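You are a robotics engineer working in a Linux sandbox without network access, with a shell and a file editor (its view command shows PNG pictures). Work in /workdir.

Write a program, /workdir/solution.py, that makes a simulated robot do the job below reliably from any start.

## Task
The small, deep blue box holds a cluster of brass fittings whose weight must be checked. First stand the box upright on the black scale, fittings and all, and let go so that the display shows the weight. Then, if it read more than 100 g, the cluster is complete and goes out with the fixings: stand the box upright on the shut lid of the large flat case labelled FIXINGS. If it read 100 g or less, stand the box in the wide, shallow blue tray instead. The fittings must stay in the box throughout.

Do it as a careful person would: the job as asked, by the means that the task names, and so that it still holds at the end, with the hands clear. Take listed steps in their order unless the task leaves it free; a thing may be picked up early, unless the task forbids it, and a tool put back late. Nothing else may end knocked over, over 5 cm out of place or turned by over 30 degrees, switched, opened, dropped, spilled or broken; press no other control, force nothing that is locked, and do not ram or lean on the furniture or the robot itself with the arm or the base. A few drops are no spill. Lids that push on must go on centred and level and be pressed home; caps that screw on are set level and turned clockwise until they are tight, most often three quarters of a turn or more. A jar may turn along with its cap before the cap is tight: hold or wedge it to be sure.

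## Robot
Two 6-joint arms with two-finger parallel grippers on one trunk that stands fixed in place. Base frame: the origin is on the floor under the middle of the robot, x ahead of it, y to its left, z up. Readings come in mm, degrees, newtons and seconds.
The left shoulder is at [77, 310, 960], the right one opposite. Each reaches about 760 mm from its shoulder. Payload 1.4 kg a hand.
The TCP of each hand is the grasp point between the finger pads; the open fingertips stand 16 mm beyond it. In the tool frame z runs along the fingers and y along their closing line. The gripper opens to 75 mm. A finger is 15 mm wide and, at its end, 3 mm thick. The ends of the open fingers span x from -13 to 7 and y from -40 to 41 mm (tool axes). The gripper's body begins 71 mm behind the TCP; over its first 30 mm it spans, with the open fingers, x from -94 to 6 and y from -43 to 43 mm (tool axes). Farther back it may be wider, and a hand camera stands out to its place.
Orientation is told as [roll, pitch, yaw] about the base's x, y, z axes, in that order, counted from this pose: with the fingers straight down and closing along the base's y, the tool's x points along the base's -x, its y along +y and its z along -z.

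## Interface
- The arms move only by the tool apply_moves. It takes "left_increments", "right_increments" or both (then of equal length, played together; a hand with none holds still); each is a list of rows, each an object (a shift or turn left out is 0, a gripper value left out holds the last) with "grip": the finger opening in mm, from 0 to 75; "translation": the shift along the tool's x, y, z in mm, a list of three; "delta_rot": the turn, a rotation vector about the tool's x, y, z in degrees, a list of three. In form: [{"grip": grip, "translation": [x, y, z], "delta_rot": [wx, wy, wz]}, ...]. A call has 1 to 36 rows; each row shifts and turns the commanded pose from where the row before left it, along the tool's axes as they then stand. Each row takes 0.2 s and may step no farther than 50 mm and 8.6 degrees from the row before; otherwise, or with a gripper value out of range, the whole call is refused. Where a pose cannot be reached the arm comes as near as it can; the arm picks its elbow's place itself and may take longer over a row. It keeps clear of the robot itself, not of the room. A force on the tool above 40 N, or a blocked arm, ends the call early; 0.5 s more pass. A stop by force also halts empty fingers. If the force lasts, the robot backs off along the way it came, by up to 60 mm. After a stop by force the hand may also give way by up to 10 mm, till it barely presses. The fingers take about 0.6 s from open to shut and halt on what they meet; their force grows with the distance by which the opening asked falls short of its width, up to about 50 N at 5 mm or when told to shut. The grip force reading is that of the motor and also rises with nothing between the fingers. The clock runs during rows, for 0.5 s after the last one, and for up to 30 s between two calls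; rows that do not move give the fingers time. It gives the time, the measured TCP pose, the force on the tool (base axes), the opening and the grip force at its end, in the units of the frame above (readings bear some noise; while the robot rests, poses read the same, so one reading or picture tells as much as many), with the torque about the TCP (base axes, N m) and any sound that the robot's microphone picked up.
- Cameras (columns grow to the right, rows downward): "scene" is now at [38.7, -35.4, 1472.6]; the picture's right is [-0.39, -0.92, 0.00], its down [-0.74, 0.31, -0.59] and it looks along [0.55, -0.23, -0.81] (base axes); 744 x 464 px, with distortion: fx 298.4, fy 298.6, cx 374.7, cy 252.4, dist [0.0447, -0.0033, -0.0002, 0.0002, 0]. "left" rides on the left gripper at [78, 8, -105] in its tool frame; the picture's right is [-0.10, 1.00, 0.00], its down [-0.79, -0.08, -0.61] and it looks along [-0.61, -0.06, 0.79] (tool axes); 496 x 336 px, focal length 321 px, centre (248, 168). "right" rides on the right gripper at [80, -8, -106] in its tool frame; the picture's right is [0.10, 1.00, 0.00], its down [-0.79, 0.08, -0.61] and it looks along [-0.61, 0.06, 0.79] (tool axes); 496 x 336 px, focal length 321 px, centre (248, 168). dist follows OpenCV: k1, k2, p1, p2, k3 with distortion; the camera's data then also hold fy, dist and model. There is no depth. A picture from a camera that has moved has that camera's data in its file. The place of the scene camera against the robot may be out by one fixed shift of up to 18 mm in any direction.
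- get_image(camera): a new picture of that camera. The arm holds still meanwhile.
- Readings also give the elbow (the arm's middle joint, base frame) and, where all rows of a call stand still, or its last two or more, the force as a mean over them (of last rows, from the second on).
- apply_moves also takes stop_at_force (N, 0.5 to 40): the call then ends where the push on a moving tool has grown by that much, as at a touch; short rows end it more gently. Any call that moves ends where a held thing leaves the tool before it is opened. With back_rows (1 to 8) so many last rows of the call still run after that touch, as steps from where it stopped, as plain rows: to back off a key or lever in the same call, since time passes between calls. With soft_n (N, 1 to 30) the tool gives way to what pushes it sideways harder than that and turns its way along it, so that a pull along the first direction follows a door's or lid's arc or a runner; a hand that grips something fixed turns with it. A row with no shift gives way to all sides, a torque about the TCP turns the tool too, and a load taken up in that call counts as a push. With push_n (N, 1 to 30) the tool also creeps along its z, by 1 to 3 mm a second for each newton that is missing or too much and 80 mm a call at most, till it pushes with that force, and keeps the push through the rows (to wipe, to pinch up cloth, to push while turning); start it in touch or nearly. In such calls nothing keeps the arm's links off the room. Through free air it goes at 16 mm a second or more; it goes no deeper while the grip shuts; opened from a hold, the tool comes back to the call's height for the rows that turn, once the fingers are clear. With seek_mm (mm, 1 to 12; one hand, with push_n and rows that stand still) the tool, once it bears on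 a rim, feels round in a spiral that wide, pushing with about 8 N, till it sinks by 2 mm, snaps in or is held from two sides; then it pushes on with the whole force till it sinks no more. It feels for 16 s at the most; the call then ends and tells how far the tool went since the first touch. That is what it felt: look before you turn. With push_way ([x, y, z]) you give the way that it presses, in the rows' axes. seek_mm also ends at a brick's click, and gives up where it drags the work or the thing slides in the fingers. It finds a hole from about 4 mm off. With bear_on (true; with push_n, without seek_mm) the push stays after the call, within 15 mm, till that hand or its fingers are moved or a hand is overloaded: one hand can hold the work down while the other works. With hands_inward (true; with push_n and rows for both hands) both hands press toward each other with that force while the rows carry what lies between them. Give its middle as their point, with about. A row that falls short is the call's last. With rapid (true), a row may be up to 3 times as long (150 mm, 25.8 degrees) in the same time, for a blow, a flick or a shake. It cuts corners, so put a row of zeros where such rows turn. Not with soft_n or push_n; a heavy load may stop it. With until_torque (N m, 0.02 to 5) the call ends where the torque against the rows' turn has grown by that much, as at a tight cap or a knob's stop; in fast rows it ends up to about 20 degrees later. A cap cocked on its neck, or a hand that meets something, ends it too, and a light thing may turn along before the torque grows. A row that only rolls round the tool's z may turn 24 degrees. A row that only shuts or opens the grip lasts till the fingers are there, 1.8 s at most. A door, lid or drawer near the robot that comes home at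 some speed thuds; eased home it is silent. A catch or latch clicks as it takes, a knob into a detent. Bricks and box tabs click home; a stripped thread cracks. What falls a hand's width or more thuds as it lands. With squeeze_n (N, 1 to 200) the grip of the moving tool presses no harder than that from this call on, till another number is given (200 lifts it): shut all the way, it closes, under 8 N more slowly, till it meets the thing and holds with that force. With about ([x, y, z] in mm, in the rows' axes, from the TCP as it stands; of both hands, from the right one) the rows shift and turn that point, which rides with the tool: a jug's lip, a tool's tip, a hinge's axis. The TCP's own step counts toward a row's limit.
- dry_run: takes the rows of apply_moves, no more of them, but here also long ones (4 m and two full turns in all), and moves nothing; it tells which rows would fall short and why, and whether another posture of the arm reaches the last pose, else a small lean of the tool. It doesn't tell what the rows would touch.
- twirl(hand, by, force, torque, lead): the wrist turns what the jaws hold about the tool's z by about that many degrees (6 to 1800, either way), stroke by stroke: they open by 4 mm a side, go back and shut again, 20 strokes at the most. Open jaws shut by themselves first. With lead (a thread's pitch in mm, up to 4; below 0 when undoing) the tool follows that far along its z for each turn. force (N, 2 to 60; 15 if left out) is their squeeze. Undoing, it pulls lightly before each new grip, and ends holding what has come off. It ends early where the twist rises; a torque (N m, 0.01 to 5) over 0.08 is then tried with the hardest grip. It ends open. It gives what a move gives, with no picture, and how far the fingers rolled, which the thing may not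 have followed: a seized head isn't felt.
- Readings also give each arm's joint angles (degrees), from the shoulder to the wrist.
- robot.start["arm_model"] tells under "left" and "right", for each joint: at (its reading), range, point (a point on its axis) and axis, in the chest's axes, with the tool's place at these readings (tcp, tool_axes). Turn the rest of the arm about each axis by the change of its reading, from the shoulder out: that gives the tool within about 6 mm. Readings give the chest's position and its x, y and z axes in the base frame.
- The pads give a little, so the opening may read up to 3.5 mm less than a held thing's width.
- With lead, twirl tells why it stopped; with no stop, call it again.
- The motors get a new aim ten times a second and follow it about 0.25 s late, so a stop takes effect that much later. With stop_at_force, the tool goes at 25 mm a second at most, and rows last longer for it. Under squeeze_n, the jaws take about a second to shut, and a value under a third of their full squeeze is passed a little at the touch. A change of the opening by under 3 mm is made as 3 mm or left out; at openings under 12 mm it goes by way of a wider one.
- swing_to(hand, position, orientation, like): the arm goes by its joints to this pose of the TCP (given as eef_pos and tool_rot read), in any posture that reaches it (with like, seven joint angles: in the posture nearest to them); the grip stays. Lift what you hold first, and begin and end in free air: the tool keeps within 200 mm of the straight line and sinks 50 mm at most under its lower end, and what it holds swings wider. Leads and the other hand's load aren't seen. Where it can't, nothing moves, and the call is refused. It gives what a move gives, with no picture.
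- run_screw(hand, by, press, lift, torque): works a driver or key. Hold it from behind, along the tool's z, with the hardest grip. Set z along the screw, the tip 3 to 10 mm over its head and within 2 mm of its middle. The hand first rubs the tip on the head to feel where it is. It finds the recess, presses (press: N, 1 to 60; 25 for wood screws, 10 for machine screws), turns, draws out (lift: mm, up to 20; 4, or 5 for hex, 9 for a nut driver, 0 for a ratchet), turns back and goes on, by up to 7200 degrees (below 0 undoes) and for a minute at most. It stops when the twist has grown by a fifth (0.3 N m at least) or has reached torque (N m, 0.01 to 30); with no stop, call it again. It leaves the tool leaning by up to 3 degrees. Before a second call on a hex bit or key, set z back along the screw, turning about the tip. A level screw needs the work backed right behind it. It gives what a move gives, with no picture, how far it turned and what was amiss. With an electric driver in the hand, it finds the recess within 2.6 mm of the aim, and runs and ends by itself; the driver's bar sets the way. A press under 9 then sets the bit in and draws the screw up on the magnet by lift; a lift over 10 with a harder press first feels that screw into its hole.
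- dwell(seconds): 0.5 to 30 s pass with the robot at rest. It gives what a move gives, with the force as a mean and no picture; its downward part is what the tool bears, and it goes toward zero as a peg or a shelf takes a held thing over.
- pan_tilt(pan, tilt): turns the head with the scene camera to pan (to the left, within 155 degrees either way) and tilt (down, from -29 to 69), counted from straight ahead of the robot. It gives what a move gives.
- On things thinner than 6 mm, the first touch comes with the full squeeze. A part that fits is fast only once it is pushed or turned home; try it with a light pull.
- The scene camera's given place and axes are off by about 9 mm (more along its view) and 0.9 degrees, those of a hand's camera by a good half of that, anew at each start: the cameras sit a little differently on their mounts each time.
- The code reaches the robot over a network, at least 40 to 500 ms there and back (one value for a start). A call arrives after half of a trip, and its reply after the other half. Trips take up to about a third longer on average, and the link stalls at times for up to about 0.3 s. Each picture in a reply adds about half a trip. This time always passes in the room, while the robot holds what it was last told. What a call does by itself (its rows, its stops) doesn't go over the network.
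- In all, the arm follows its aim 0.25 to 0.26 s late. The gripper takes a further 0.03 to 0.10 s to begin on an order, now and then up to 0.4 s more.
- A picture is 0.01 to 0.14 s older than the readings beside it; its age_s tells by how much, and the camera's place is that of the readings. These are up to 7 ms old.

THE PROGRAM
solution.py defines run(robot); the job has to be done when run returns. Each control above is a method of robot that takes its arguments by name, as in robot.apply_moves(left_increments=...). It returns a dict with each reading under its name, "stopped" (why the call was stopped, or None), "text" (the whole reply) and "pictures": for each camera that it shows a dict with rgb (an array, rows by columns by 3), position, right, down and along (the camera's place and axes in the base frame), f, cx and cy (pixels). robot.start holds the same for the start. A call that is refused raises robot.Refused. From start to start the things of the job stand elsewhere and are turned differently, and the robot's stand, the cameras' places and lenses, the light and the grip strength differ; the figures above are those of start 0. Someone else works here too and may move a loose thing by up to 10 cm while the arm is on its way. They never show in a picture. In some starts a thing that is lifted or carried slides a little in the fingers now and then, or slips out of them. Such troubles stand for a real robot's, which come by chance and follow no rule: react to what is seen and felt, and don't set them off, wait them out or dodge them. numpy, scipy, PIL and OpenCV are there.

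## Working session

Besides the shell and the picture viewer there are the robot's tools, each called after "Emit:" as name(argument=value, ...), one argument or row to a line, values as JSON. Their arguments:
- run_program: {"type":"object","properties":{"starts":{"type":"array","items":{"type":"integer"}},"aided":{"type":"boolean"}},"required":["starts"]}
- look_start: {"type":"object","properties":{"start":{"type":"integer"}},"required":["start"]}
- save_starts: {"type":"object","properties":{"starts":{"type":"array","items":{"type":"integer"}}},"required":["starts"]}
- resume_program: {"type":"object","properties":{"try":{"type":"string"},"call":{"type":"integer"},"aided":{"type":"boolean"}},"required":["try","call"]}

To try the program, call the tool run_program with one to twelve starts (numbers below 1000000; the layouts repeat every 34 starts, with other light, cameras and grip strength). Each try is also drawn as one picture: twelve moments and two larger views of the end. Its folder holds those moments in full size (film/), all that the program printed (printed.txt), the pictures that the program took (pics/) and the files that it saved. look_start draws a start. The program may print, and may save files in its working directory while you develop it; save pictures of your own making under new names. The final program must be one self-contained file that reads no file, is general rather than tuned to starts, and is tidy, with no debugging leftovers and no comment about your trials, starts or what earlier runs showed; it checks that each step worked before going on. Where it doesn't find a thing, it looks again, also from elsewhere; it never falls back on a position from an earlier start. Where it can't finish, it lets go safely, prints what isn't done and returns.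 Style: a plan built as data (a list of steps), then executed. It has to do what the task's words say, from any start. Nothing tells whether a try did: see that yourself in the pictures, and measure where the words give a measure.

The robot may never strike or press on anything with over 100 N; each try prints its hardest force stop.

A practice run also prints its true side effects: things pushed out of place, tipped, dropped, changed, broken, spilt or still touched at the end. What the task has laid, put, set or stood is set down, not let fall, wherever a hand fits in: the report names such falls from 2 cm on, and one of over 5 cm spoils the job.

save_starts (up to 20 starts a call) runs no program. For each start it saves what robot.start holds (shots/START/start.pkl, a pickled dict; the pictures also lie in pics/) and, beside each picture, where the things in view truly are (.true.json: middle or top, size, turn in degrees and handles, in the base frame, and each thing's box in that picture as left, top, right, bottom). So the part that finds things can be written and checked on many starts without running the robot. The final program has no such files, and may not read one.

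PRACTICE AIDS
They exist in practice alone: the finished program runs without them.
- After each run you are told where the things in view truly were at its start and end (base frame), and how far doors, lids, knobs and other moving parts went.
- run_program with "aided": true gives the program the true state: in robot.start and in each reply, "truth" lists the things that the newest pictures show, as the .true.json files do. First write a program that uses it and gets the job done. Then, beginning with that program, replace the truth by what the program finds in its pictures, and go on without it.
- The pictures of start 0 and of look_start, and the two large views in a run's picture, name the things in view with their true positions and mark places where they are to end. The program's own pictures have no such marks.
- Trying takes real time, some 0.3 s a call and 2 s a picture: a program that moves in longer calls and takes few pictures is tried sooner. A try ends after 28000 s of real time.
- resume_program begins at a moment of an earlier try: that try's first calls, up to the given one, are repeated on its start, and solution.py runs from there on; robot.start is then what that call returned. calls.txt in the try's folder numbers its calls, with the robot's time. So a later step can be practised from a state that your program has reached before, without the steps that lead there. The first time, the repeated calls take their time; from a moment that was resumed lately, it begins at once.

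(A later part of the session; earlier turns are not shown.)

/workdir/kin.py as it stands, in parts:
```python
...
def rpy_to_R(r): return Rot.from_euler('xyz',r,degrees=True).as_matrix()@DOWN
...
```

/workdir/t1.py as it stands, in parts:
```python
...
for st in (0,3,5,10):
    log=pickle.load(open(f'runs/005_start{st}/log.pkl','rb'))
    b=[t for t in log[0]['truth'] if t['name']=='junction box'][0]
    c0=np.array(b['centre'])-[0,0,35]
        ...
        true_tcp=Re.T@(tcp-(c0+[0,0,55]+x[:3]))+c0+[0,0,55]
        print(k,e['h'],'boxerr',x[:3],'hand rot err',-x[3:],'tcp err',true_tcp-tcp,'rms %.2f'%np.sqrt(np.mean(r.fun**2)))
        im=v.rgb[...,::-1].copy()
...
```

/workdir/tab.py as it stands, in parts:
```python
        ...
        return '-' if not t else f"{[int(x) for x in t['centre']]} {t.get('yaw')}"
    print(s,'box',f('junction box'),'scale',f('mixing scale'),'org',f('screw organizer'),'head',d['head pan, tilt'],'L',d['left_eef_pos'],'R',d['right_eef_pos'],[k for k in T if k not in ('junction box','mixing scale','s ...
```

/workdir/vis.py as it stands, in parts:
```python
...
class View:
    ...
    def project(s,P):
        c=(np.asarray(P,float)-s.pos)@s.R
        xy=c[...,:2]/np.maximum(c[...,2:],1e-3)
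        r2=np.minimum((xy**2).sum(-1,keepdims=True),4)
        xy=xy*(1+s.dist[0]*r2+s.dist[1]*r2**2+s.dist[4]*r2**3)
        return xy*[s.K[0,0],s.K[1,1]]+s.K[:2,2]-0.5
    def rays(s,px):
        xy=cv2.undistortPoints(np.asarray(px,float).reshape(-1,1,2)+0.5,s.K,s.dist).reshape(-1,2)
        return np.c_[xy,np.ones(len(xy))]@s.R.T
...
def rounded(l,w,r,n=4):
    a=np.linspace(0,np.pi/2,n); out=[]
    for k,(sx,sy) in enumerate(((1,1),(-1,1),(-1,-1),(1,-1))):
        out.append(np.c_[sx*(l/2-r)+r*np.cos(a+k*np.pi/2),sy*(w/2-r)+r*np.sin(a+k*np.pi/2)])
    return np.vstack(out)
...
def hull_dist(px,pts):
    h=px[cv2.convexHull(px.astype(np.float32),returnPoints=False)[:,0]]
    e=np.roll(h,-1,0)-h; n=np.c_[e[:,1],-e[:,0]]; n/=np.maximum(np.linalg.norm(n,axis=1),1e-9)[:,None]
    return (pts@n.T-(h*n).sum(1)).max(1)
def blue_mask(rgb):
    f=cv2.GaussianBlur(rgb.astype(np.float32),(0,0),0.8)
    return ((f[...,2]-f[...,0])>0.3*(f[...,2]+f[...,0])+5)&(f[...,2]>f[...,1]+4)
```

View /workdir/v/a.png

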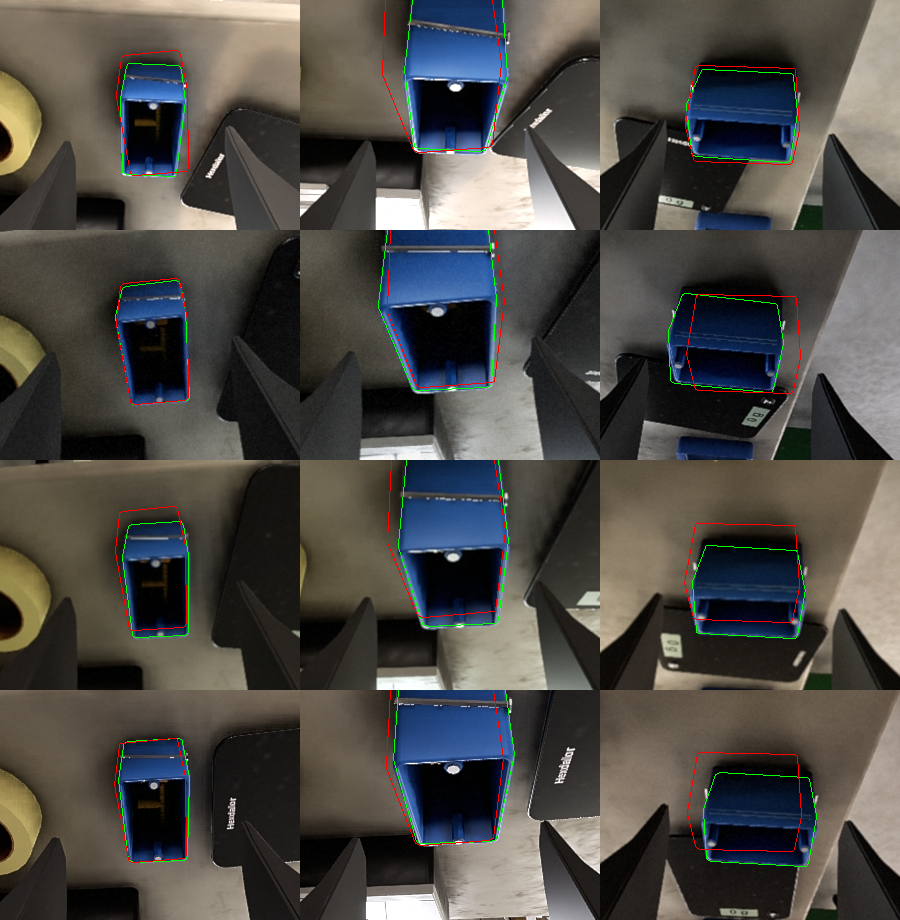

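```bash
cd /workdir; cat > t2.py <<'E'
exec(open('kin.py').read());exec(open('vis.py').read())
np.set_printoptions(precision=1,suppress=True,linewidth=170)
tiles=[]
for s in range(12):
    d=pickle.load(open(f'shots/{s}/start.pkl','rb'))
    for h in ('left','right'):
        v=View(d['pictures'][h]); R=rpy_to_R(d[h+'_tool_rot']); p=np.array(d[h+'_eef_pos'])
        tips=np.array([[x,y,16] for y in (-37.5,37.5) for x in (-3,)])
        px=v.project(tips@R.T+p)
        if s<6: print(s,h,v.K[0,0],v.dist,(v.pos-p)@R,(R.T@v.R)[:,2]*100,px.ravel())
        im=v.rgb[...,::-1].copy()
        im=cv2.resize((255*(im/255.)**0.6).astype(np.uint8),None,fx=2,fy=2,interpolation=cv2.INTER_CUBIC)
        for q in px: cv2.circle(im,tuple((q*2+.5).round().astype(int).tolist()),2,(0,0,255),-1)
        tiles.append(im[180:380,250:750])
cv2.imwrite('v/a.png',np.vstack([np.hstack(tiles[i:i+3]) for i in range(0,18,3)]))
print([pickle.load(open(f'shots/{s}/start.pkl','rb'))['pictures']['scene']['f'] for s in range(12)])
E
python3 t2.py
```

```text
0 left 320.9 [0. 0. 0. 0. 0.] [  78.1    7.7 -103.4] [-60.9  -6.   79.1] [166.4 154.9 332.5 141.4]
0 right 320.9 [0. 0. 0. 0. 0.] [  79.1   -8.2 -106.1] [-60.9   6.   79.1] [165.1 139.9 328.1 153.4]
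1 left 320.9 [0. 0. 0. 0. 0.] [  79.8    7.2 -105.1] [-61.  -6.  79.] [169.  155.5 332.4 142.2]
1 right 320.9 [0. 0. 0. 0. 0.] [  80.1   -7.5 -106. ] [-61.    5.9  79.1] [163.9 141.7 326.3 154.8]
2 left 320.9 [0. 0. 0. 0. 0.] [  79.4    8.1 -104.6] [-60.9  -6.   79.1] [166.7 156.  330.8 142.3]
2 right 320.9 [0. 0. 0. 0. 0.] [  78.8   -7.8 -106. ] [-60.9   6.   79.1] [164.  139.8 327.3 152.8]
3 left 320.9 [0. 0. 0. 0. 0.] [  80.6    7.6 -103.7] [-60.9  -6.   79.1] [168.2 158.7 332.2 145.7]
3 right 320.9 [0. 0. 0. 0. 0.] [  80.    -8.6 -106.2] [-60.9   5.9  79.1] [166.4 141.8 328.6 154.9]
4 left 320.9 [0. 0. 0. 0. 0.] [  79.8    8.  -104.8] [-60.8  -5.9  79.2] [167.2 156.3 330.8 143.5]
4 right 320.9 [0. 0. 0. 0. 0.] [  79.7   -7.2 -106.1] [-60.9   5.9  79.1] [163.2 141.1 325.8 154.5]
5 left 320.9 [0. 0. 0. 0. 0.] [  80.3    7.7 -105.1] [-61.   -6.1  79. ] [168.6 156.2 331.7 143. ]
5 right 320.9 [0. 0. 0. 0. 0.] [  80.3   -7.5 -106.4] [-61.   6.  79.] [163.8 141.5 325.8 154.5]
[298.4, 340.8, 319.4, 358.9, 343.8, 366.7, 391.2, 367.2, 332.7, 348.0, 391.1, 323.7]
```

View /workdir/v/a.png

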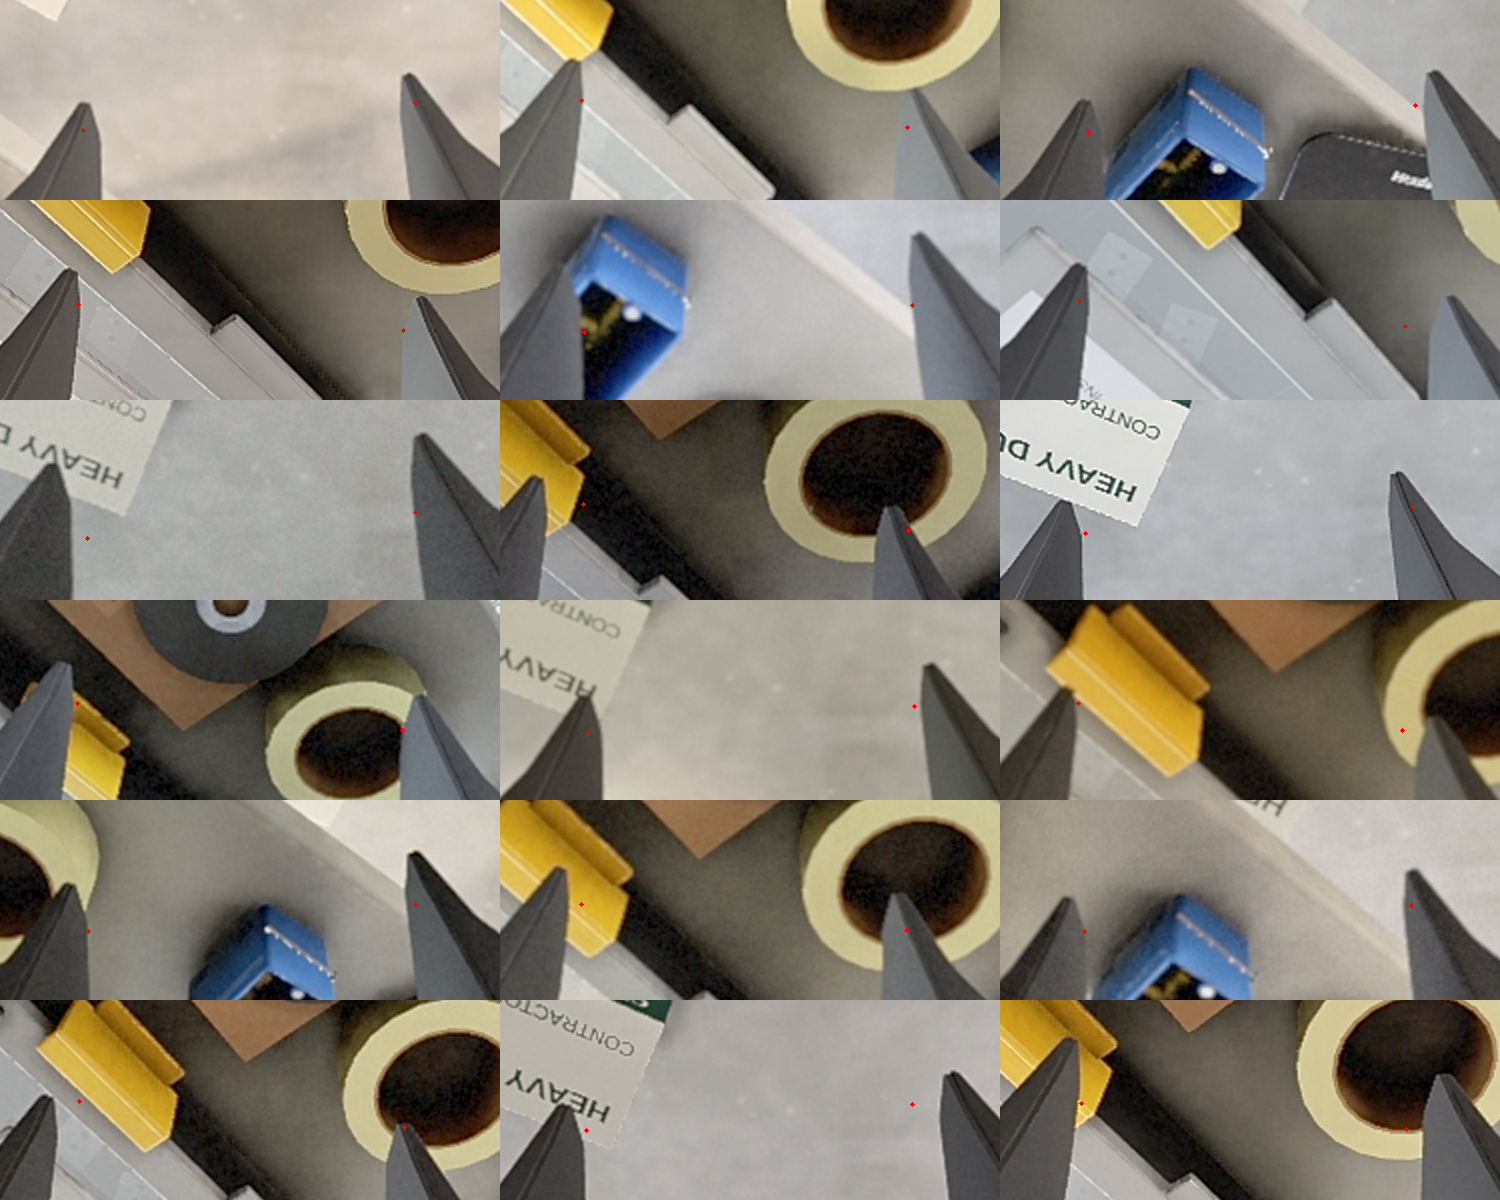

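```bash
cd /workdir; cat > t3.py <<'E'
exec(open('kin.py').read());exec(open('vis.py').read())
np.set_printoptions(precision=1,suppress=True,linewidth=170)
d=pickle.load(open(f'shots/5/start.pkl','rb'))
im=d['pictures']['left']['rgb'][...,::-1]
im=cv2.resize((255*(im/255.)**0.6).astype(np.uint8)[110:300,60:450],None,fx=4,fy=4,interpolation=cv2.INTER_CUBIC)
for x in range(60,450,20):
    cv2.line(im,((x-60)*4+2,0),((x-60)*4+2,8),(0,0,255));cv2.putText(im,str(x),((x-60)*4-10,20),0,0.4,(0,0,255))
for y in range(120,300,20):
    cv2.line(im,(0,(y-110)*4+2),(8,(y-110)*4+2),(0,0,255));cv2.putText(im,str(y),(10,(y-110)*4+6),0,0.4,(0,0,255))
cv2.imwrite('v/a.png',im)
# threshold based tips on clean floor backgrounds
out=[]
for s in range(40):
    d=pickle.load(open(f'shots/{s}/start.pkl','rb'))
    if d['left_eef_pos'][1]<400: continue
    g=cv2.GaussianBlur(d['pictures']['left']['rgb'].astype(np.float32).mean(2),(0,0),0.6)
    row=[]
    E=[]
    for x0,x1 in ((120,200),(300,390)):
        w=g[90:200,x0:x1]; bg=np.median(w[:20]); m=(w<0.62*bg).astype(np.uint8)
        n,lab=cv2.connectedComponents(m); k=np.bincount(lab[-10:].ravel())[1:].argmax()+1
        ys,xs=np.where(lab==k); t=ys.min(); row+= [xs[ys<=t+1].mean()+x0,t+90-0.5]
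        E.append([[ (xs[ys==t+dy].min()-0.5+x0-row[-2]),(xs[ys==t+dy].max()+0.5+x0-row[-2])] for dy in (2,10,20,30,40)])
    print(s,np.array(row),np.array(E).ravel()); out.append(row)
out=np.array(out); print(np.median(out,0),out.mean(0),out.std(0),len(out))
E
python3 t3.py
```

```text
0 [166.5 140.5 329.  125.5] [ -4.    4.   -9.    6.  -16.    8.  -23.    9.  -31.    9.   -3.5   3.5  -3.5   9.5  -4.5  17.5  -3.5  25.5  -1.5  36.5]
3 [150.6 111.5 336.1 105.5] [ -2.1   1.9  -3.1   2.9 -13.1   6.9 -20.1   9.9 -28.1   9.9  -4.6   3.4  -5.6  10.4  -5.6  19.4  -5.6  28.4  -4.6  40.4]
4 [155.4 138.5 323.5 125.5] [ -3.9   5.1  -8.9   8.1 -15.9  10.1 -23.9  11.1 -31.9  11.1  -4.    4.   -4.   10.   -5.   18.   -4.   26.   -2.   37. ]
5 [164.7 130.5 340.1 120.5] [ -1.2   7.8  -3.2   6.8 -11.2   9.8 -17.2  10.8 -24.2  10.8  -4.6   3.4  -4.6  10.4  -5.6  18.4  -4.6  27.4  -2.6  37.4]
8 [150.5 131.5 351.4 124.5] [ -1.    2.    2.   17.   -5.   13.  -12.   16.  -19.   17.   -4.9   4.1  -5.9  11.1  -6.9  20.1  -6.9  29.1  -4.9  38.1]
10 [155.3 146.5 344.8 130.5] [ -4.8   4.2 -10.8   7.2 -17.8   9.2 -24.8  10.2 -31.8  10.2  -4.3   4.7  -5.3  11.7  -6.3  20.7  -5.3  28.7  -4.3  38.7]
12 [151.5 144.5 339.2 127.5] [ -5.    4.  -10.    7.  -18.   10.  -25.   10.  -32.   10.   -3.7   4.3  -4.7  11.3  -4.7  19.3  -4.7  27.3  -2.7  36.3]
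14 [159.  131.5 332.3 117.5] [ -4.5   3.5  -9.5   6.5 -17.5   9.5 -24.5   9.5 -33.5   9.5  -3.8   4.2  -4.8  11.2  -4.8  19.2  -3.8  27.2  -2.8  39.2]
16 [175.  138.5 339.7 126.5] [ -3.5   4.5  -8.5   5.5 -14.5   7.5 -21.5   8.5 -28.5   8.5  -4.2   3.8  -4.2  10.8  -5.2  18.8  -4.2  25.8  -3.2  37.8]
22 [159.9 146.5 328.7 132.5] [ -3.4   3.6  -9.4   6.6 -16.4   8.6 -23.4   9.6 -30.4   9.6  -4.2   3.8  -4.2   9.8  -4.2  17.8  -3.2  24.8  -2.2  34.8]
23 [157.  135.5 338.7 119.5] [ -4.5   3.5 -10.5   6.5 -17.5   9.5 -24.5   9.5 -32.5   9.5  -4.2   3.8  -5.2  10.8  -5.2  19.8  -5.2  27.8  -4.2  37.8]
24 [154.5 142.5 329.7 129.5] [ -4.    4.  -10.    7.  -17.    9.  -24.   10.  -32.   10.   -3.2   3.8  -0.2   9.8   3.8  17.8   7.8  24.8  12.8  34.8]
25 [143.  137.5 327.2 123.5] [ -4.5   4.5 -11.5   7.5 -19.5   9.5 -23.5   9.5 -23.5   9.5  -4.7   4.3  -4.7  10.3  -4.7  17.3  -4.7  25.3  -3.7  35.3]
29 [145.9 131.5 336.2 114.5] [ -4.4   4.6 -10.4   7.6 -17.4  10.6 -26.4  11.6 -26.4  11.6  -4.7   4.3  -5.7  11.3  -6.7  19.3  -5.7  28.3  -4.7  39.3]
31 [154.3 123.5 349.4 104.5] [ -4.8   4.2 -10.8   7.2 -18.8  10.2 -26.8  11.2 -34.8  11.2  -4.9   5.1  -5.9  12.1  -6.9  22.1  -6.9  32.1  -4.9  40.1]
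32 [162.8 132.5 343.7 116.5] [ -4.3   4.7  -9.3   6.7 -16.3   9.7 -24.3   9.7 -31.3  10.7  -4.2   3.8  -5.2  10.8  -6.2  19.8  -5.2  28.8  -4.2  40.8]
36 [165.2 136.5 337.  122.5] [ -3.7   4.3  -9.7   6.3 -16.7   9.3 -23.7   9.3 -31.7   9.3  -3.5   3.5  -4.5  10.5  -5.5  18.5  -4.5  26.5  -3.5  36.5]
[155.4 136.5 337.  123.5] [157.1 135.3 336.9 121.6] [7.8 8.5 7.6 7.7] 17
```

View /workdir/v/a.png

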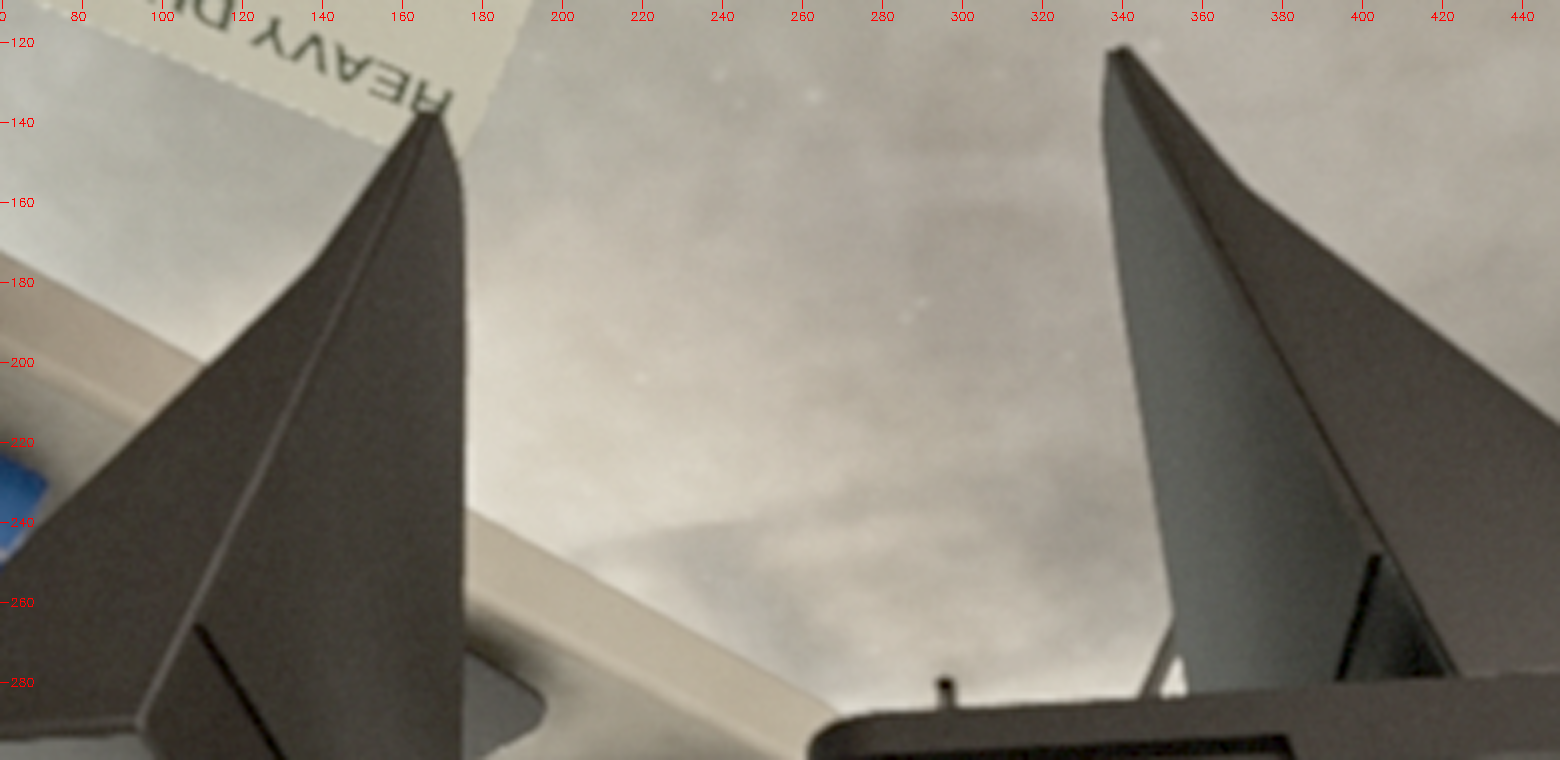

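```bash
cd /workdir; cat > t4.py <<'E'
exec(open('kin.py').read());exec(open('vis.py').read())
np.set_printoptions(precision=1,suppress=True,linewidth=170)
C=[];
for s in range(40):
    d=pickle.load(open(f'shots/{s}/start.pkl','rb'))
    row=[]
    for h in ('left','right'):
        v=View(d['pictures'][h]); R=rpy_to_R(d[h+'_tool_rot']); p=np.array(d[h+'_eef_pos']); row.append((v.pos-p)@R)
    C.append(row)
print(np.mean(C,0),np.std(C,0))
d=pickle.load(open(f'shots/5/start.pkl','rb'));h='left'
v=View(d['pictures'][h]); R=rpy_to_R(d[h+'_tool_rot']); p=np.array(d[h+'_eef_pos'])
v.pos=np.mean(C,0)[0]; v.R=R.T@v.R
def bp(px,y):
    r=v.rays([px])[0]; return v.pos+r*(y-v.pos[1])/r[1]
a=bp((157,136.7),-38.7);b=bp((337,122),38.7);print(a,b)
tip=(a+b)/2
tips=np.array([[tip[0],-38.7,tip[2]],[tip[0],38.7,tip[2]]])
p0=v.pos.copy()
def f(x):
    v.pos=p0+x; return (v.project(tips)-[[166.6,137.7],[339,121.6]]).ravel()
r=least_squares(f,np.zeros(3));print(r.x,r.fun);f(r.x)
for n,y,L in (('Ainner',-37.5,[(169.4,137.6),(173.4,149.6),(175.6,160.9),(176.4,209.6),(176.1,259.6)]),('Aridge',-37.5,[(167.1,139.1),(94.6,289.6)]),('Binner',37.5,[(336.6,122.1),(335.1,140.9),(342.1,194.6),(352.1,262.1)]),('Bridge',37.5,[(337.9,123.4),(423.4,278.4)])):
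    print(n,[bp(q,y) for q in L])
for y,rid,L in ((-37.5,[(167.1,139.1),(94.6,289.6)],[(163.9,137.9),(138.4,175.9),(67.1,245.9)]),(37.5,[(337.9,123.4),(423.4,278.4)],[(341.4,121.1),(371.6,156.4),(449.6,215.9)])):
    a,b=[bp(q,y) for q in rid]; n=np.cross(b-a,[0,1,0])
    print([v.pos+r*((a-v.pos)@n)/(r@n) for r in v.rays(L)])
E
python3 t4.py
```

```text
[[  79.5    7.8 -105. ]
 [  79.5   -7.8 -106. ]] [[0.4 0.3 0.4]
 [0.4 0.4 0.1]]
[  9.  -38.7  13.2] [ 8.1 38.7 14.1]
[ 3.4 -2.1 -5.1] [-0.1 -0.7  0.1  0.7]
Ainner [array([  8.1, -37.5,  13.7]), array([  1. , -37.5,  14.3]), array([ -4.6, -37.5,  12.8]), array([-19.5, -37.5,  -4.9]), array([-32.5, -37.5, -22.9])]
Aridge [array([  9.5, -37.5,  10.2]), array([ 17. , -37.5, -67.4])]
Binner [array([ 9. , 37.5, 13.2]), array([-0.8, 37.5, 13.1]), array([-16.3,  37.5,  -6.1]), array([-32.5,  37.5, -29.5])]
Bridge [array([ 9.7, 37.5, 10.9]), array([ 17.9,  37.5, -69.8])]
[array([  9.4, -39.3,  11.7]), array([ 12.2, -41.8, -18.4]), array([ 15.5, -52. , -52.2])]
[array([ 9.5, 39.5, 12.9]), array([ 12.7,  42.7, -18.2]), array([ 16. ,  52.6, -50.9])]
```

```bash
cd /workdir; cat >> vis.py <<'E'
from scipy.ndimage import map_coordinates
def along_outline(px,step,closed=True):
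    a,b=(px,np.roll(px,-1,0)) if closed else (px[:-1],px[1:])
    L=np.linalg.norm(b-a,axis=1); cum=np.r_[0,np.cumsum(L)]
    s=np.arange(step/2,cum[-1],step); i=np.searchsorted(cum,s,side='right')-1
    t=(b-a)[i]/L[i,None]
    return a[i]+t*(s-cum[i])[:,None],np.c_[t[:,1],-t[:,0]]
def hull_of(px): return px[cv2.convexHull(px.astype(np.float32),returnPoints=False)[:,0]]
def edge_points(field,px,reach,least,step=3):
    p,n=along_outline(hull_of(px),step)
    h,w=field.shape
    off=np.arange(-reach-1,reach+1.01,0.5)
    q=p[:,None]+n[:,None]*off[None,:,None]
    ok=((q[...,0]>0)&(q[...,0]<w-1)&(q[...,1]>0)&(q[...,1]<h-1)).all(1)
    pr=map_coordinates(field,[q[...,1],q[...,0]],order=1,mode='nearest')
    drop=pr[:,:-4]-pr[:,4:]
    k=drop.argmax(1); i=np.arange(len(k)); ok&=drop[i,k]>least
    return (p+n*off[2:-2][k][:,None])[ok],drop[i,k][ok]
E
cat > t5.py <<'E'
exec(open('kin.py').read());exec(open('vis.py').read())
np.set_printoptions(precision=1,suppress=True,linewidth=170)
def shape(s):
    t=rounded(95+s[0],58+s[1],4+s[4]);b=rounded(95+s[2],58+s[3],4+s[4])
    return np.vstack([np.c_[b,np.zeros(len(b))],np.c_[t,np.full(len(t),70+s[5])]])
views=[]
for st in (0,3,5,10):
    log=pickle.load(open(f'runs/005_start{st}/log.pkl','rb'))
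    b=[t for t in log[0]['truth'] if t['name']=='junction box'][0]
    for k in (1,2,3,7,8,14):
        if (st,k)==(10,8): continue
        e=log[k]; v=View(e['pic']); f=cv2.GaussianBlur(v.rgb.astype(np.float32),(0,0),0.7)
        views.append(dict(st=st,k=k,v=v,e=e,c0=np.array(b['centre'])-[0,0,35],R0=Rot.from_euler('z',b['yaw'],degrees=True).as_matrix(),x=np.zeros(6),F=f[...,2]-f[...,0]))
def model(w,x,M): return w['v'].project((M-[0,0,55])@(Rot.from_rotvec(np.radians(x[3:])).as_matrix()@w['R0']).T+w['c0']+[0,0,55]+x[:3])
s=np.zeros(6)
for reach in (30,20,10,5,4,3,3):
    M=shape(s)
    for w in views:
        w['pts'],_=edge_points(w['F'],model(w,w['x'],M),reach,8)
        w['x']=least_squares(lambda x:np.r_[hull_dist(model(w,x,M),w['pts']),x[3:5]/(1 if reach>5 else 5)],w['x'],loss='soft_l1').x
    if reach<=5:
        def res(z):
            M=shape(z[:6]); return np.concatenate([z[:1]*10]+[hull_dist(model(w,z[6+6*i:12+6*i],M),w['pts']) for i,w in enumerate(views)])
        r=least_squares(res,np.r_[s,np.concatenate([w['x'] for w in views])],loss='soft_l1',f_scale=.5,max_nfev=12)
        s=r.x[:6]
        for i,w in enumerate(views): w['x']=r.x[6+6*i:12+6*i]
        print(s,np.median(np.abs(r.fun))*100)
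for w in views:
    x=w['x'];Re=Rot.from_rotvec(np.radians(x[3:])).as_matrix();tcp=np.array(w['e']['pos']);c=w['c0']+[0,0,55]
    print(w['st'],w['k'],x[:3],'hand rot',-x[3:],'tcp',Re.T@(tcp-(c+x[:3]))+c-tcp)
E
time python3 t5.py
```

```text
[ 0.6  0.5 -2.2  0.6  1.  -0.3] 34.04663716216305
[ 0.6  0.5 -2.2  0.6  1.  -0.3] 43.68812160997173
[ 0.6  0.5 -2.2  0.6  1.  -0.3] 44.32708261277298
[ 0.6  0.5 -2.2  0.6  1.  -0.3] 45.76943341403421
0 1 [ 11.9 -19.4 -27.8] hand rot [21.9 11.6 11.5] tcp [ 19.9 -68.3  55.7]
0 2 [ 10.3 -13.6 -12.2] hand rot [-1.3  2.   7.7] tcp [-12.5  10.8  12.6]
0 3 [ 17.1 -12.8  -7.7] hand rot [-3.3  3.2  5.4] tcp [-17.3  12.4   7.9]
0 7 [ 15.1   1.4 -12.5] hand rot [-9.2 17.8  9.9] tcp [18.  11.  20.9]
0 8 [  0.6   3.9 -16.4] hand rot [-1.5  0.2  7.9] tcp [-12.9   1.   13.9]
0 14 [  2.3  -0.6 -11.7] hand rot [-34.6  19.2  -6. ] tcp [45.1 99.7 55.4]
3 1 [-0.9  0.8 -5.3] hand rot [17.6 18.  -0.7] tcp [ 55.  -52.9  27.1]
3 2 [-3.5 -4.6  0.2] hand rot [ 1.5  2.9 -0.9] tcp [8.7 2.5 1.9]
3 3 [-3.2 -1.2  2.4] hand rot [ 1.8  2.8 -0.9] tcp [ 7.  -0.4  0.2]
3 7 [  3.  -11.6  -7.2] hand rot [-8.5 22.9  1. ] tcp [37.7 26.6  9.5]
3 8 [-0.8 -6.8 -0.3] hand rot [ 1.   3.4 -0.8] tcp [8.9 4.9 2.8]
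3 14 [  8.1 -16.4  -1.3] hand rot [ 0.  -1.5  4.4] tcp [-5.8  8.9 -1.3]
5 1 [12.1 -7.1 -9.3] hand rot [17.9 20.   1.3] tcp [ 50.2 -50.6  37.7]
5 2 [ 8.1 -8.5 -1.4] hand rot [0.8 2.9 1.1] tcp [-4.   6.5  3.7]
5 3 [ 9.1 -5.6  3.6] hand rot [0.4 3.3 0.6] tcp [-5.8  4.7 -0.8]
5 7 [ 8.4 -2.3 -2.5] hand rot [3.2 7.1 4.7] tcp [ 3.9 -5.8  6.4]
5 8 [ 20.6 -25.2  -3.6] hand rot [-15.7 -18.2   6.7] tcp [-65.   36.6 -69.8]
5 14 [-1.4  5.7 14.8] hand rot [-1.6  0.1 -0.4] tcp [  0.9  -2.3 -12.3]
10 1 [-0.7  3.1 -2.6] hand rot [19.2 16.   2.5] tcp [ 46.7 -61.8  24.6]
10 2 [-0.5  2.4  5.4] hand rot [-0.8  0.   1.7] tcp [-0.4 -1.9 -5.8]
10 3 [-0.3  5.8  3. ] hand rot [-0.8  0.3  1. ] tcp [ 0.2 -5.5 -3.2]
10 7 [-1.2  3.   3. ] hand rot [0.7 4.8 5.2] tcp [ 9.2 -6.5 -0.8]
10 14 [-6.4 10.7 11.8] hand rot [-2.2  0.4  1.5] tcp [ 9.6 -8.8 -7.7]
real	0m5.286s
user	0m6.541s
sys	0m0.143s
```

```bash
cd /workdir; cat >> vis.py <<'E'
FINGER=np.array([[15.7,52.3,-51.5],[12.4,42.2,-18.3],[9.4,39.4,12.5],[8.5,37.5,13.5],[0,37.5,13.7],[-4.6,37.5,12.5],[-18,37.5,-5],[-28,37.5,-19]])
def calibrate(views):
    """views: pictures in tool frame; returns shift of camera"""
    import copy
    cam=copy.copy(views[0]); p0=cam.pos.copy()
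    G=[]
    for v in views:
        f=cv2.GaussianBlur(np.sqrt(v.rgb.astype(np.float32)+4),(0,0),0.9)
        gx,gy=cv2.Sobel(f,-1,1,0)/8,cv2.Sobel(f,-1,0,1)/8
        a,b,c=(gx*gx).mean(2),(gx*gy).mean(2),(gy*gy).mean(2)
        w=1/(a+c+0.12**2)
        G.append([(a-c)*w,2*b*w])
    G=np.pad(np.mean(G,0),((0,0),(60,60),(60,60)))
    for reach in (45,6,3):
        seen=[];sc=[]
        for side in (-1,1):
            px=cam.project(FINGER*[1,side,1]); p,n=along_outline(px,2,False)
            wt=1/(1+np.linalg.norm(p-px[3],axis=1)/40)
            S=np.zeros((2*reach+1,)*2,np.float32)
            for q,m,w in zip(p,n,wt):
                for g,k in zip(G,(m[0]**2-m[1]**2,2*m[0]*m[1])):
                    S+=w*k*cv2.getRectSubPix(g,S.shape,(q[0]+60,q[1]+60))
            j,i=np.unravel_index(S.argmax(),S.shape)
            seen.append(px[3]+[i-reach,j-reach]); sc.append(S.max()/wt.sum())
        def res(x):
            cam.pos=p0+x; return (cam.project([FINGER[3]*[1,-1,1],FINGER[3]])-seen).ravel()
        r=least_squares(res,np.zeros(3)); res(r.x)
    return r.x,sc,np.abs(r.fun).max(),cam
def tool_view(pic,pos,rot):
    v=View(pic);R=rpy_to_R(rot);v.pos=(v.pos-pos)@R;v.R=R.T@v.R;return v
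E
cat > t6.py <<'E'
exec(open('kin.py').read());exec(open('vis.py').read())
np.set_printoptions(precision=2,suppress=True,linewidth=170)
import time
X=[];tiles=[]
for s in range(40):
    d=pickle.load(open(f'shots/{s}/start.pkl','rb'))
    for h in ('left','right'):
        t=time.time();x,sc,e,cam=calibrate([tool_view(d['pictures'][h],d[h+'_eef_pos'],d[h+'_tool_rot'])])
        X.append(np.r_[x,sc,e])
        if min(sc)<0.5 or e>2 or np.abs(x).max()>15:
            print(s,h,x,np.array(sc),e,time.time()-t)
            im=cam.rgb[...,::-1].copy()
            for side in (-1,1): cv2.polylines(im,[(cam.project(FINGER*[1,side,1])*16).astype(np.int32)],False,(0,0,255),1,cv2.LINE_AA,4)
            tiles.append(im)
X=np.array(X);print(X[::2].mean(0),X[1::2].mean(0),X.std(0))
tiles=(tiles*9)[:9]
cv2.imwrite('v/a.png',np.vstack([np.hstack(tiles[i:i+3]) for i in range(0,6,3)]))
for st in (0,3,5,10):
    log=pickle.load(open(f'runs/005_start{st}/log.pkl','rb'))
    print(st,[calibrate([tool_view(e['pic'],e['pos'],e['rot'])])[0] for e in log[1:7]])
E
time python3 t6.py
```

```text
4 left [ 5.58  3.79 -9.39] [0.93 0.87] 2.031131898704558 0.037177324295043945
8 right [-6.78 -0.78  2.72] [0.9  0.81] 2.0005365045521444 0.03649640083312988
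9 left [-4.43  1.04  0.66] [0.83 0.93] 2.0008613189625066 0.03603792190551758
10 left [ 0.07 -1.22  6.71] [0.92 0.82] 2.575273121461777 0.037637948989868164
12 right [-1.95 -0.04  0.67] [0.87 0.79] 2.043982579099662 0.03837394714355469
14 right [  8.93  -1.33 -12.03] [0.84 0.84] 2.071638079105611 0.0359342098236084
15 left [-3.92  5.51  7.07] [0.8  0.84] 2.0372158676514402 0.03799080848693848
18 left [ 3.86  0.39 -6.13] [0.79 0.89] 2.529192657354656 0.03633618354797363
19 right [ 4.04 -0.61 -0.92] [0.81 0.74] 2.56934370758421 0.03542327880859375
29 left [-5.39  2.18  3.77] [0.87 0.92] 2.002242224295344 0.03724837303161621
33 right [-0.79 -8.41  2.84] [0.86 0.69] 2.530535973017777 0.03655815124511719
38 left [ 6.19  2.88 -8.59] [0.75 0.84] 2.5708915332677975 0.03602194786071777
39 left [-7.25  1.19 -1.57] [0.68 0.92] 2.016956126289017 0.03669476509094238
[ 0.95  0.64 -1.42  0.89  0.91  1.06] [ 1.51 -0.12 -1.15  0.9   0.82  0.92] [4.25 2.57 5.35 0.07 0.07 0.71]
0 [array([ 10.36,   1.19, -13.83]), array([  9.49,   0.68, -14.06]), array([  9.26,   0.2 , -13.  ]), array([  7.52,   0.91, -11.86]), array([  8.24,   0.76, -14.35]), array([  9.2 ,   0.39, -14.27])]
3 [array([-8.71,  1.91, -2.96]), array([-8.17,  1.74, -3.48]), array([-8.78,  1.26, -2.69]), array([-9.19,  1.87, -2.15]), array([-8.66,  1.71, -2.61]), array([-8.41,  1.3 , -2.14])]
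5 [array([ 2.42, -2.7 , -5.31]), array([ 2.77, -2.22, -5.08]), array([ 2.31, -1.83, -5.24]), array([ 1.86, -2.09, -4.85]), array([ 2.48, -1.83, -5.51]), array([ 2.26, -1.85, -5.17])]
10 [array([-0.2 , -1.02,  7.13]), array([-0.43, -1.46,  7.14]), array([-2.41, -1.22,  7.5 ]), array([-3.37, -0.04,  7.5 ]), array([-1.42, -1.35,  7.47]), array([-1.82, -1.17,  8.12])]
real	0m4.429s
user	0m4.059s
sys	0m0.453s
```

View /workdir/v/a.png

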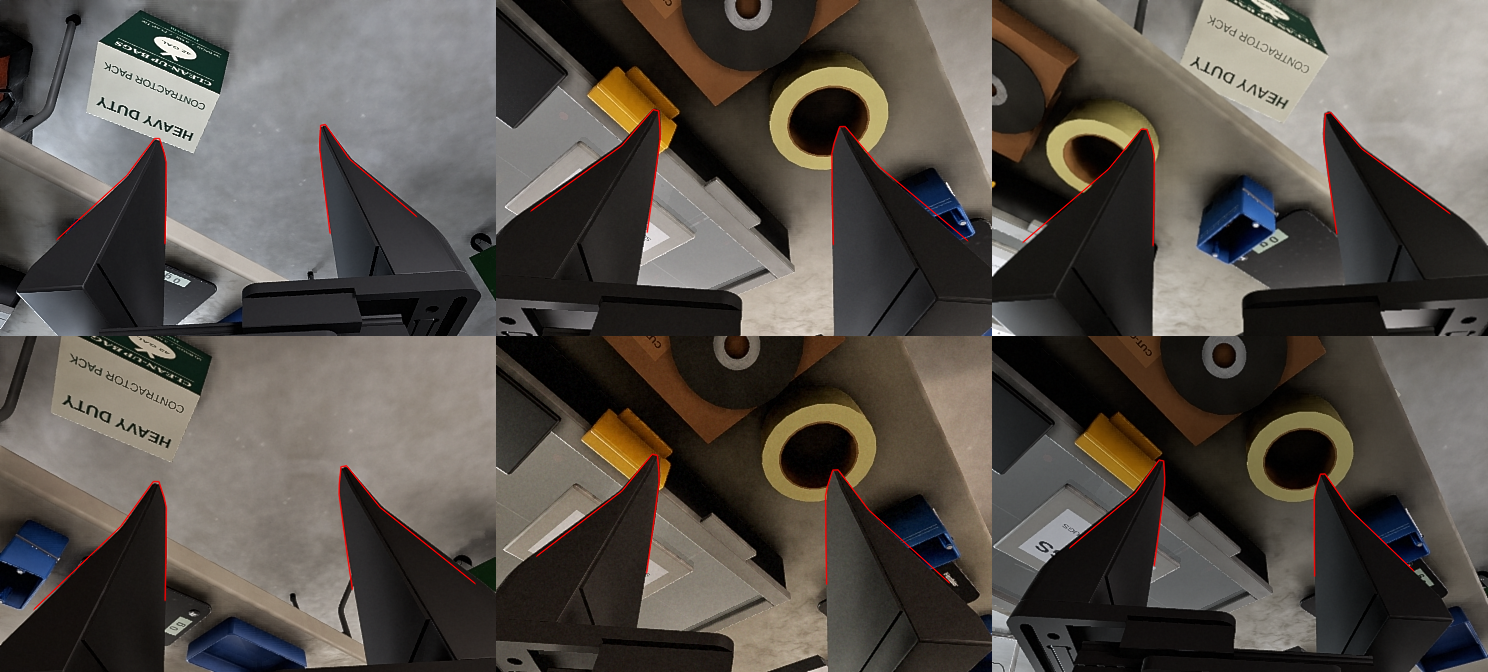

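```bash
cd /workdir; cat > t5.py <<'E'
exec(open('kin.py').read());exec(open('vis.py').read())
np.set_printoptions(precision=1,suppress=True,linewidth=170)
def shape(s):
    t=rounded(95+s[0],58+s[1],4+s[4]);b=rounded(95+s[2],58+s[3],4+s[4])
    return np.vstack([np.c_[b,np.zeros(len(b))],np.c_[t,np.full(len(t),70+s[5])]])
views=[]
def model(w,x,M): return w['v'].project((M-[0,0,55])@(Rot.from_rotvec(np.radians(x[3:])).as_matrix()@w['R0']).T+w['c0']+[0,0,55]+x[:3])
s=np.zeros(6);M=shape(s)
for st in (0,3,5,10):
    log=pickle.load(open(f'runs/005_start{st}/log.pkl','rb'))
    b=[t for t in log[0]['truth'] if t['name']=='junction box'][0]
    sh={h:calibrate([tool_view(e['pic'],e['pos'],e['rot']) for e in log if e['h']==h])[0] for h in ('left','right')}
    for k in (1,2,3,4,7,8,14):
        if (st,k)==(10,8): continue
        e=log[k]; v=View(e['pic']); v.pos+=rpy_to_R(e['rot'])@sh[e['h']]; f=cv2.GaussianBlur(v.rgb.astype(np.float32),(0,0),0.7)
        w=dict(st=st,k=k,v=v,e=e,c0=np.array(b['centre'])-[0,0,35],R0=Rot.from_euler('z',b['yaw'],degrees=True).as_matrix(),x=np.zeros(6),F=f[...,2]-f[...,0])
        m=blue_mask(v.rgb).astype(np.uint8);roi=np.zeros_like(m); cv2.fillConvexPoly(roi,cv2.convexHull(model(w,w['x'],M).astype(np.int32)),1)
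        n,lab=cv2.connectedComponents(cv2.morphologyEx(m,cv2.MORPH_CLOSE,np.ones((5,5))))
        cnt=np.bincount(lab[roi>0],minlength=n);cnt[0]=0
        keep=np.isin(lab,np.where(cnt>200)[0]).astype(np.uint8)&m
        P=np.argwhere(keep)[:,::-1].astype(np.int32)
        pts,_=along_outline(cv2.convexHull(P)[:,0].astype(float),3); pts=pts[(pts[:,1]>2)&(pts[:,0]>2)]
        w['x']=least_squares(lambda x:np.r_[hull_dist(model(w,x,M),pts),x[3:5]*2],w['x'],loss='soft_l1').x
        views.append(w)
for reach in (6,4,3,3):
    M=shape(s)
    for w in views:
        w['pts'],_=edge_points(w['F'],model(w,w['x'],M),reach,6)
        w['x']=least_squares(lambda x:np.r_[hull_dist(model(w,x,M),w['pts']),x[3:5]/(1 if reach>5 else 3)],w['x'],loss='soft_l1').x
    if reach<=5:
        def res(z):
            M=shape(z[:6]); return np.concatenate([z[:1]*30]+[hull_dist(model(w,z[6+6*i:12+6*i],M),w['pts']) for i,w in enumerate(views)])
        r=least_squares(res,np.r_[s,np.concatenate([w['x'] for w in views])],loss='soft_l1',f_scale=.5,max_nfev=40)
        s=r.x[:6]
        for i,w in enumerate(views): w['x']=r.x[6+6*i:12+6*i]
        print(s,np.median(np.abs(r.fun))*100)
for w in views:
    x=w['x'];Re=Rot.from_rotvec(np.radians(x[3:])).as_matrix();tcp=np.array(w['e']['pos']);c=w['c0']+[0,0,55]
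    print(w['st'],w['k'],x[:3],'hand rot',-x[3:],'tcp',Re.T@(tcp-(c+x[:3]))+c-tcp)
E
time python3 t5.py
cat >> vis.py <<'E'
def top_view(v,z,x0,x1,y0,y1,mm):
    X,Y=np.meshgrid(np.arange(x0,x1,mm),np.arange(y0,y1,mm))
    px=v.project(np.dstack([X,Y,np.full(X.shape,z)])).astype(np.float32)
    return cv2.remap(v.rgb,px[...,0],px[...,1],cv2.INTER_CUBIC)
E
cat > t7.py <<'E'
exec(open('kin.py').read());exec(open('vis.py').read())
T=[]
for st in (0,3,5,10):
    log=pickle.load(open(f'runs/005_start{st}/log.pkl','rb'))
    v=View(log[0]['pic']); t={t['name']:t for t in log[0]['truth']}
    def crop(c,yaw,z,hw,hh,mm):
        X,Y=np.meshgrid(np.arange(-hw,hw,mm),np.arange(hh,-hh,-mm)); R=Rot.from_euler('z',yaw,degrees=True).as_matrix()
        px=v.project(np.dstack([X,Y,0*X])@R.T+[c[0],c[1],z]).astype(np.float32)
        im=cv2.remap(v.rgb,px[...,0],px[...,1],cv2.INTER_CUBIC)[...,::-1]; return (255*(im/255.)**.7).astype(np.uint8)
    b=np.array(t['junction box']['centre'])
    T.append(np.hstack([crop(t['organizer lid']['centre'],-135,806,280,230,1.25),crop(t['mixing scale']['centre'],t['mixing scale']['yaw'],753,140,147.2,.8),crop(b+[280,280,0],-135,770,150,147.2,.8)]))
cv2.imwrite('v/a.png',np.vstack(T))
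E
python3 t7.py
```

```text
[ -0.   -2.2   1.8  -3.5   2.5 -15.8] 31.500267142656924
[ -0.   -2.3   2.1  -3.7   2.4 -16.2] 37.411513106226835
[ -0.   -2.3   2.1  -3.8   2.3 -16.3] 42.027663853468766
0 1 [-7.6  1.8 26.1] hand rot [-1.1  1.3  7.8] tcp [  2.3  -7.4 -25.9]
0 2 [-3.3  1.6 23.4] hand rot [-2.4  1.2  7.7] tcp [  0.8  -2.1 -24.1]
0 3 [-0.6  5.1 20.1] hand rot [-3.8  2.8  5.5] tcp [  0.2  -5.1 -20.4]
0 4 [-1.1  7.1 14.1] hand rot [-1.3  7.4  3.9] tcp [  3.7  -8.5 -10.6]
0 7 [-4.3  0.5 15.9] hand rot [-0.9  9.9 14. ] tcp [ 18.1  -4.1 -12.5]
0 8 [-14.9  14.5  22.2] hand rot [-1.7  0.5  7.9] tcp [  4.3  -8.3 -24.8]
0 14 [-1.3 -3.6 14.7] hand rot [-2.  -1.3 -0.2] tcp [ -1.1   7.3 -14.1]
3 1 [ 0.3  2.6 30.1] hand rot [-0.1  2.5 -1.2] tcp [  6.4  -1.1 -27.6]
3 2 [-0.9 -4.  27.3] hand rot [ 0.1  2.4 -0.8] tcp [  4.    4.2 -26.1]
3 3 [-3.4  2.1 29.5] hand rot [ 0.8  2.4 -0.8] tcp [  5.4  -2.1 -27.9]
3 4 [-6.5  4.1 29.5] hand rot [ 1.2  3.4 -1.3] tcp [  8.2  -3.8 -27.1]
3 7 [ -1.2 -10.7  24.4] hand rot [1.1 7.2 0.8] tcp [  9.8   8.9 -21.1]
3 8 [ 2.2  0.  27.6] hand rot [-1.2  3.2 -0.4] tcp [  3.1   1.7 -29.2]
3 14 [  2.4 -12.8  14. ] hand rot [ 0.5 -2.   4.3] tcp [ -0.5   5.1 -17.8]
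5 1 [-0.5  1.  30.4] hand rot [-0.7  1.7  0.9] tcp [  3.2  -0.4 -29.3]
5 2 [-1.4 -2.7 26.1] hand rot [-0.3  2.3  1.1] tcp [  3.5   2.6 -25.3]
5 3 [-3.1  2.4 26.9] hand rot [0.  3.  0.7] tcp [  4.9  -2.8 -25.2]
5 4 [-5.3  4.9 24.3] hand rot [ 1.9  4.9 -0.7] tcp [  7.6  -5.3 -20.9]
5 7 [-0.9 -4.2 19.6] hand rot [ 3.4 10.8  7.7] tcp [ 15.2  -3.2 -15.5]
5 8 [-7.3  3.7 26.2] hand rot [0.6 3.4 1.2] tcp [  9.8  -5.4 -22.6]
5 14 [-1.5  3.2 24.5] hand rot [-4.  3.  0.] tcp [  6.5   3.4 -14.4]
10 1 [-7.1  9.  24.1] hand rot [-1.4 -0.5  1.6] tcp [  4.4  -7.5 -26. ]
10 2 [-4.2  5.1 21.1] hand rot [-1.7 -0.7  1.8] tcp [  2.6  -3.6 -22.1]
10 3 [-4.1  8.1 16.9] hand rot [-1.3  0.2  1. ] tcp [  3.8  -7.5 -17.4]
10 4 [-3.5  9.3 12.4] hand rot [-0.4  1.  -0.3] tcp [  4.2  -8.9 -12. ]
10 7 [-2.7  3.1 14.7] hand rot [1.7 6.2 7.5] tcp [ 11.9  -8.5 -12.2]
10 14 [-2.5  9.3 28. ] hand rot [-5.3  3.3  1.2] tcp [  9.6  -2.6 -15.2]
real	0m34.193s
user	0m46.129s
sys	0m0.264s
```

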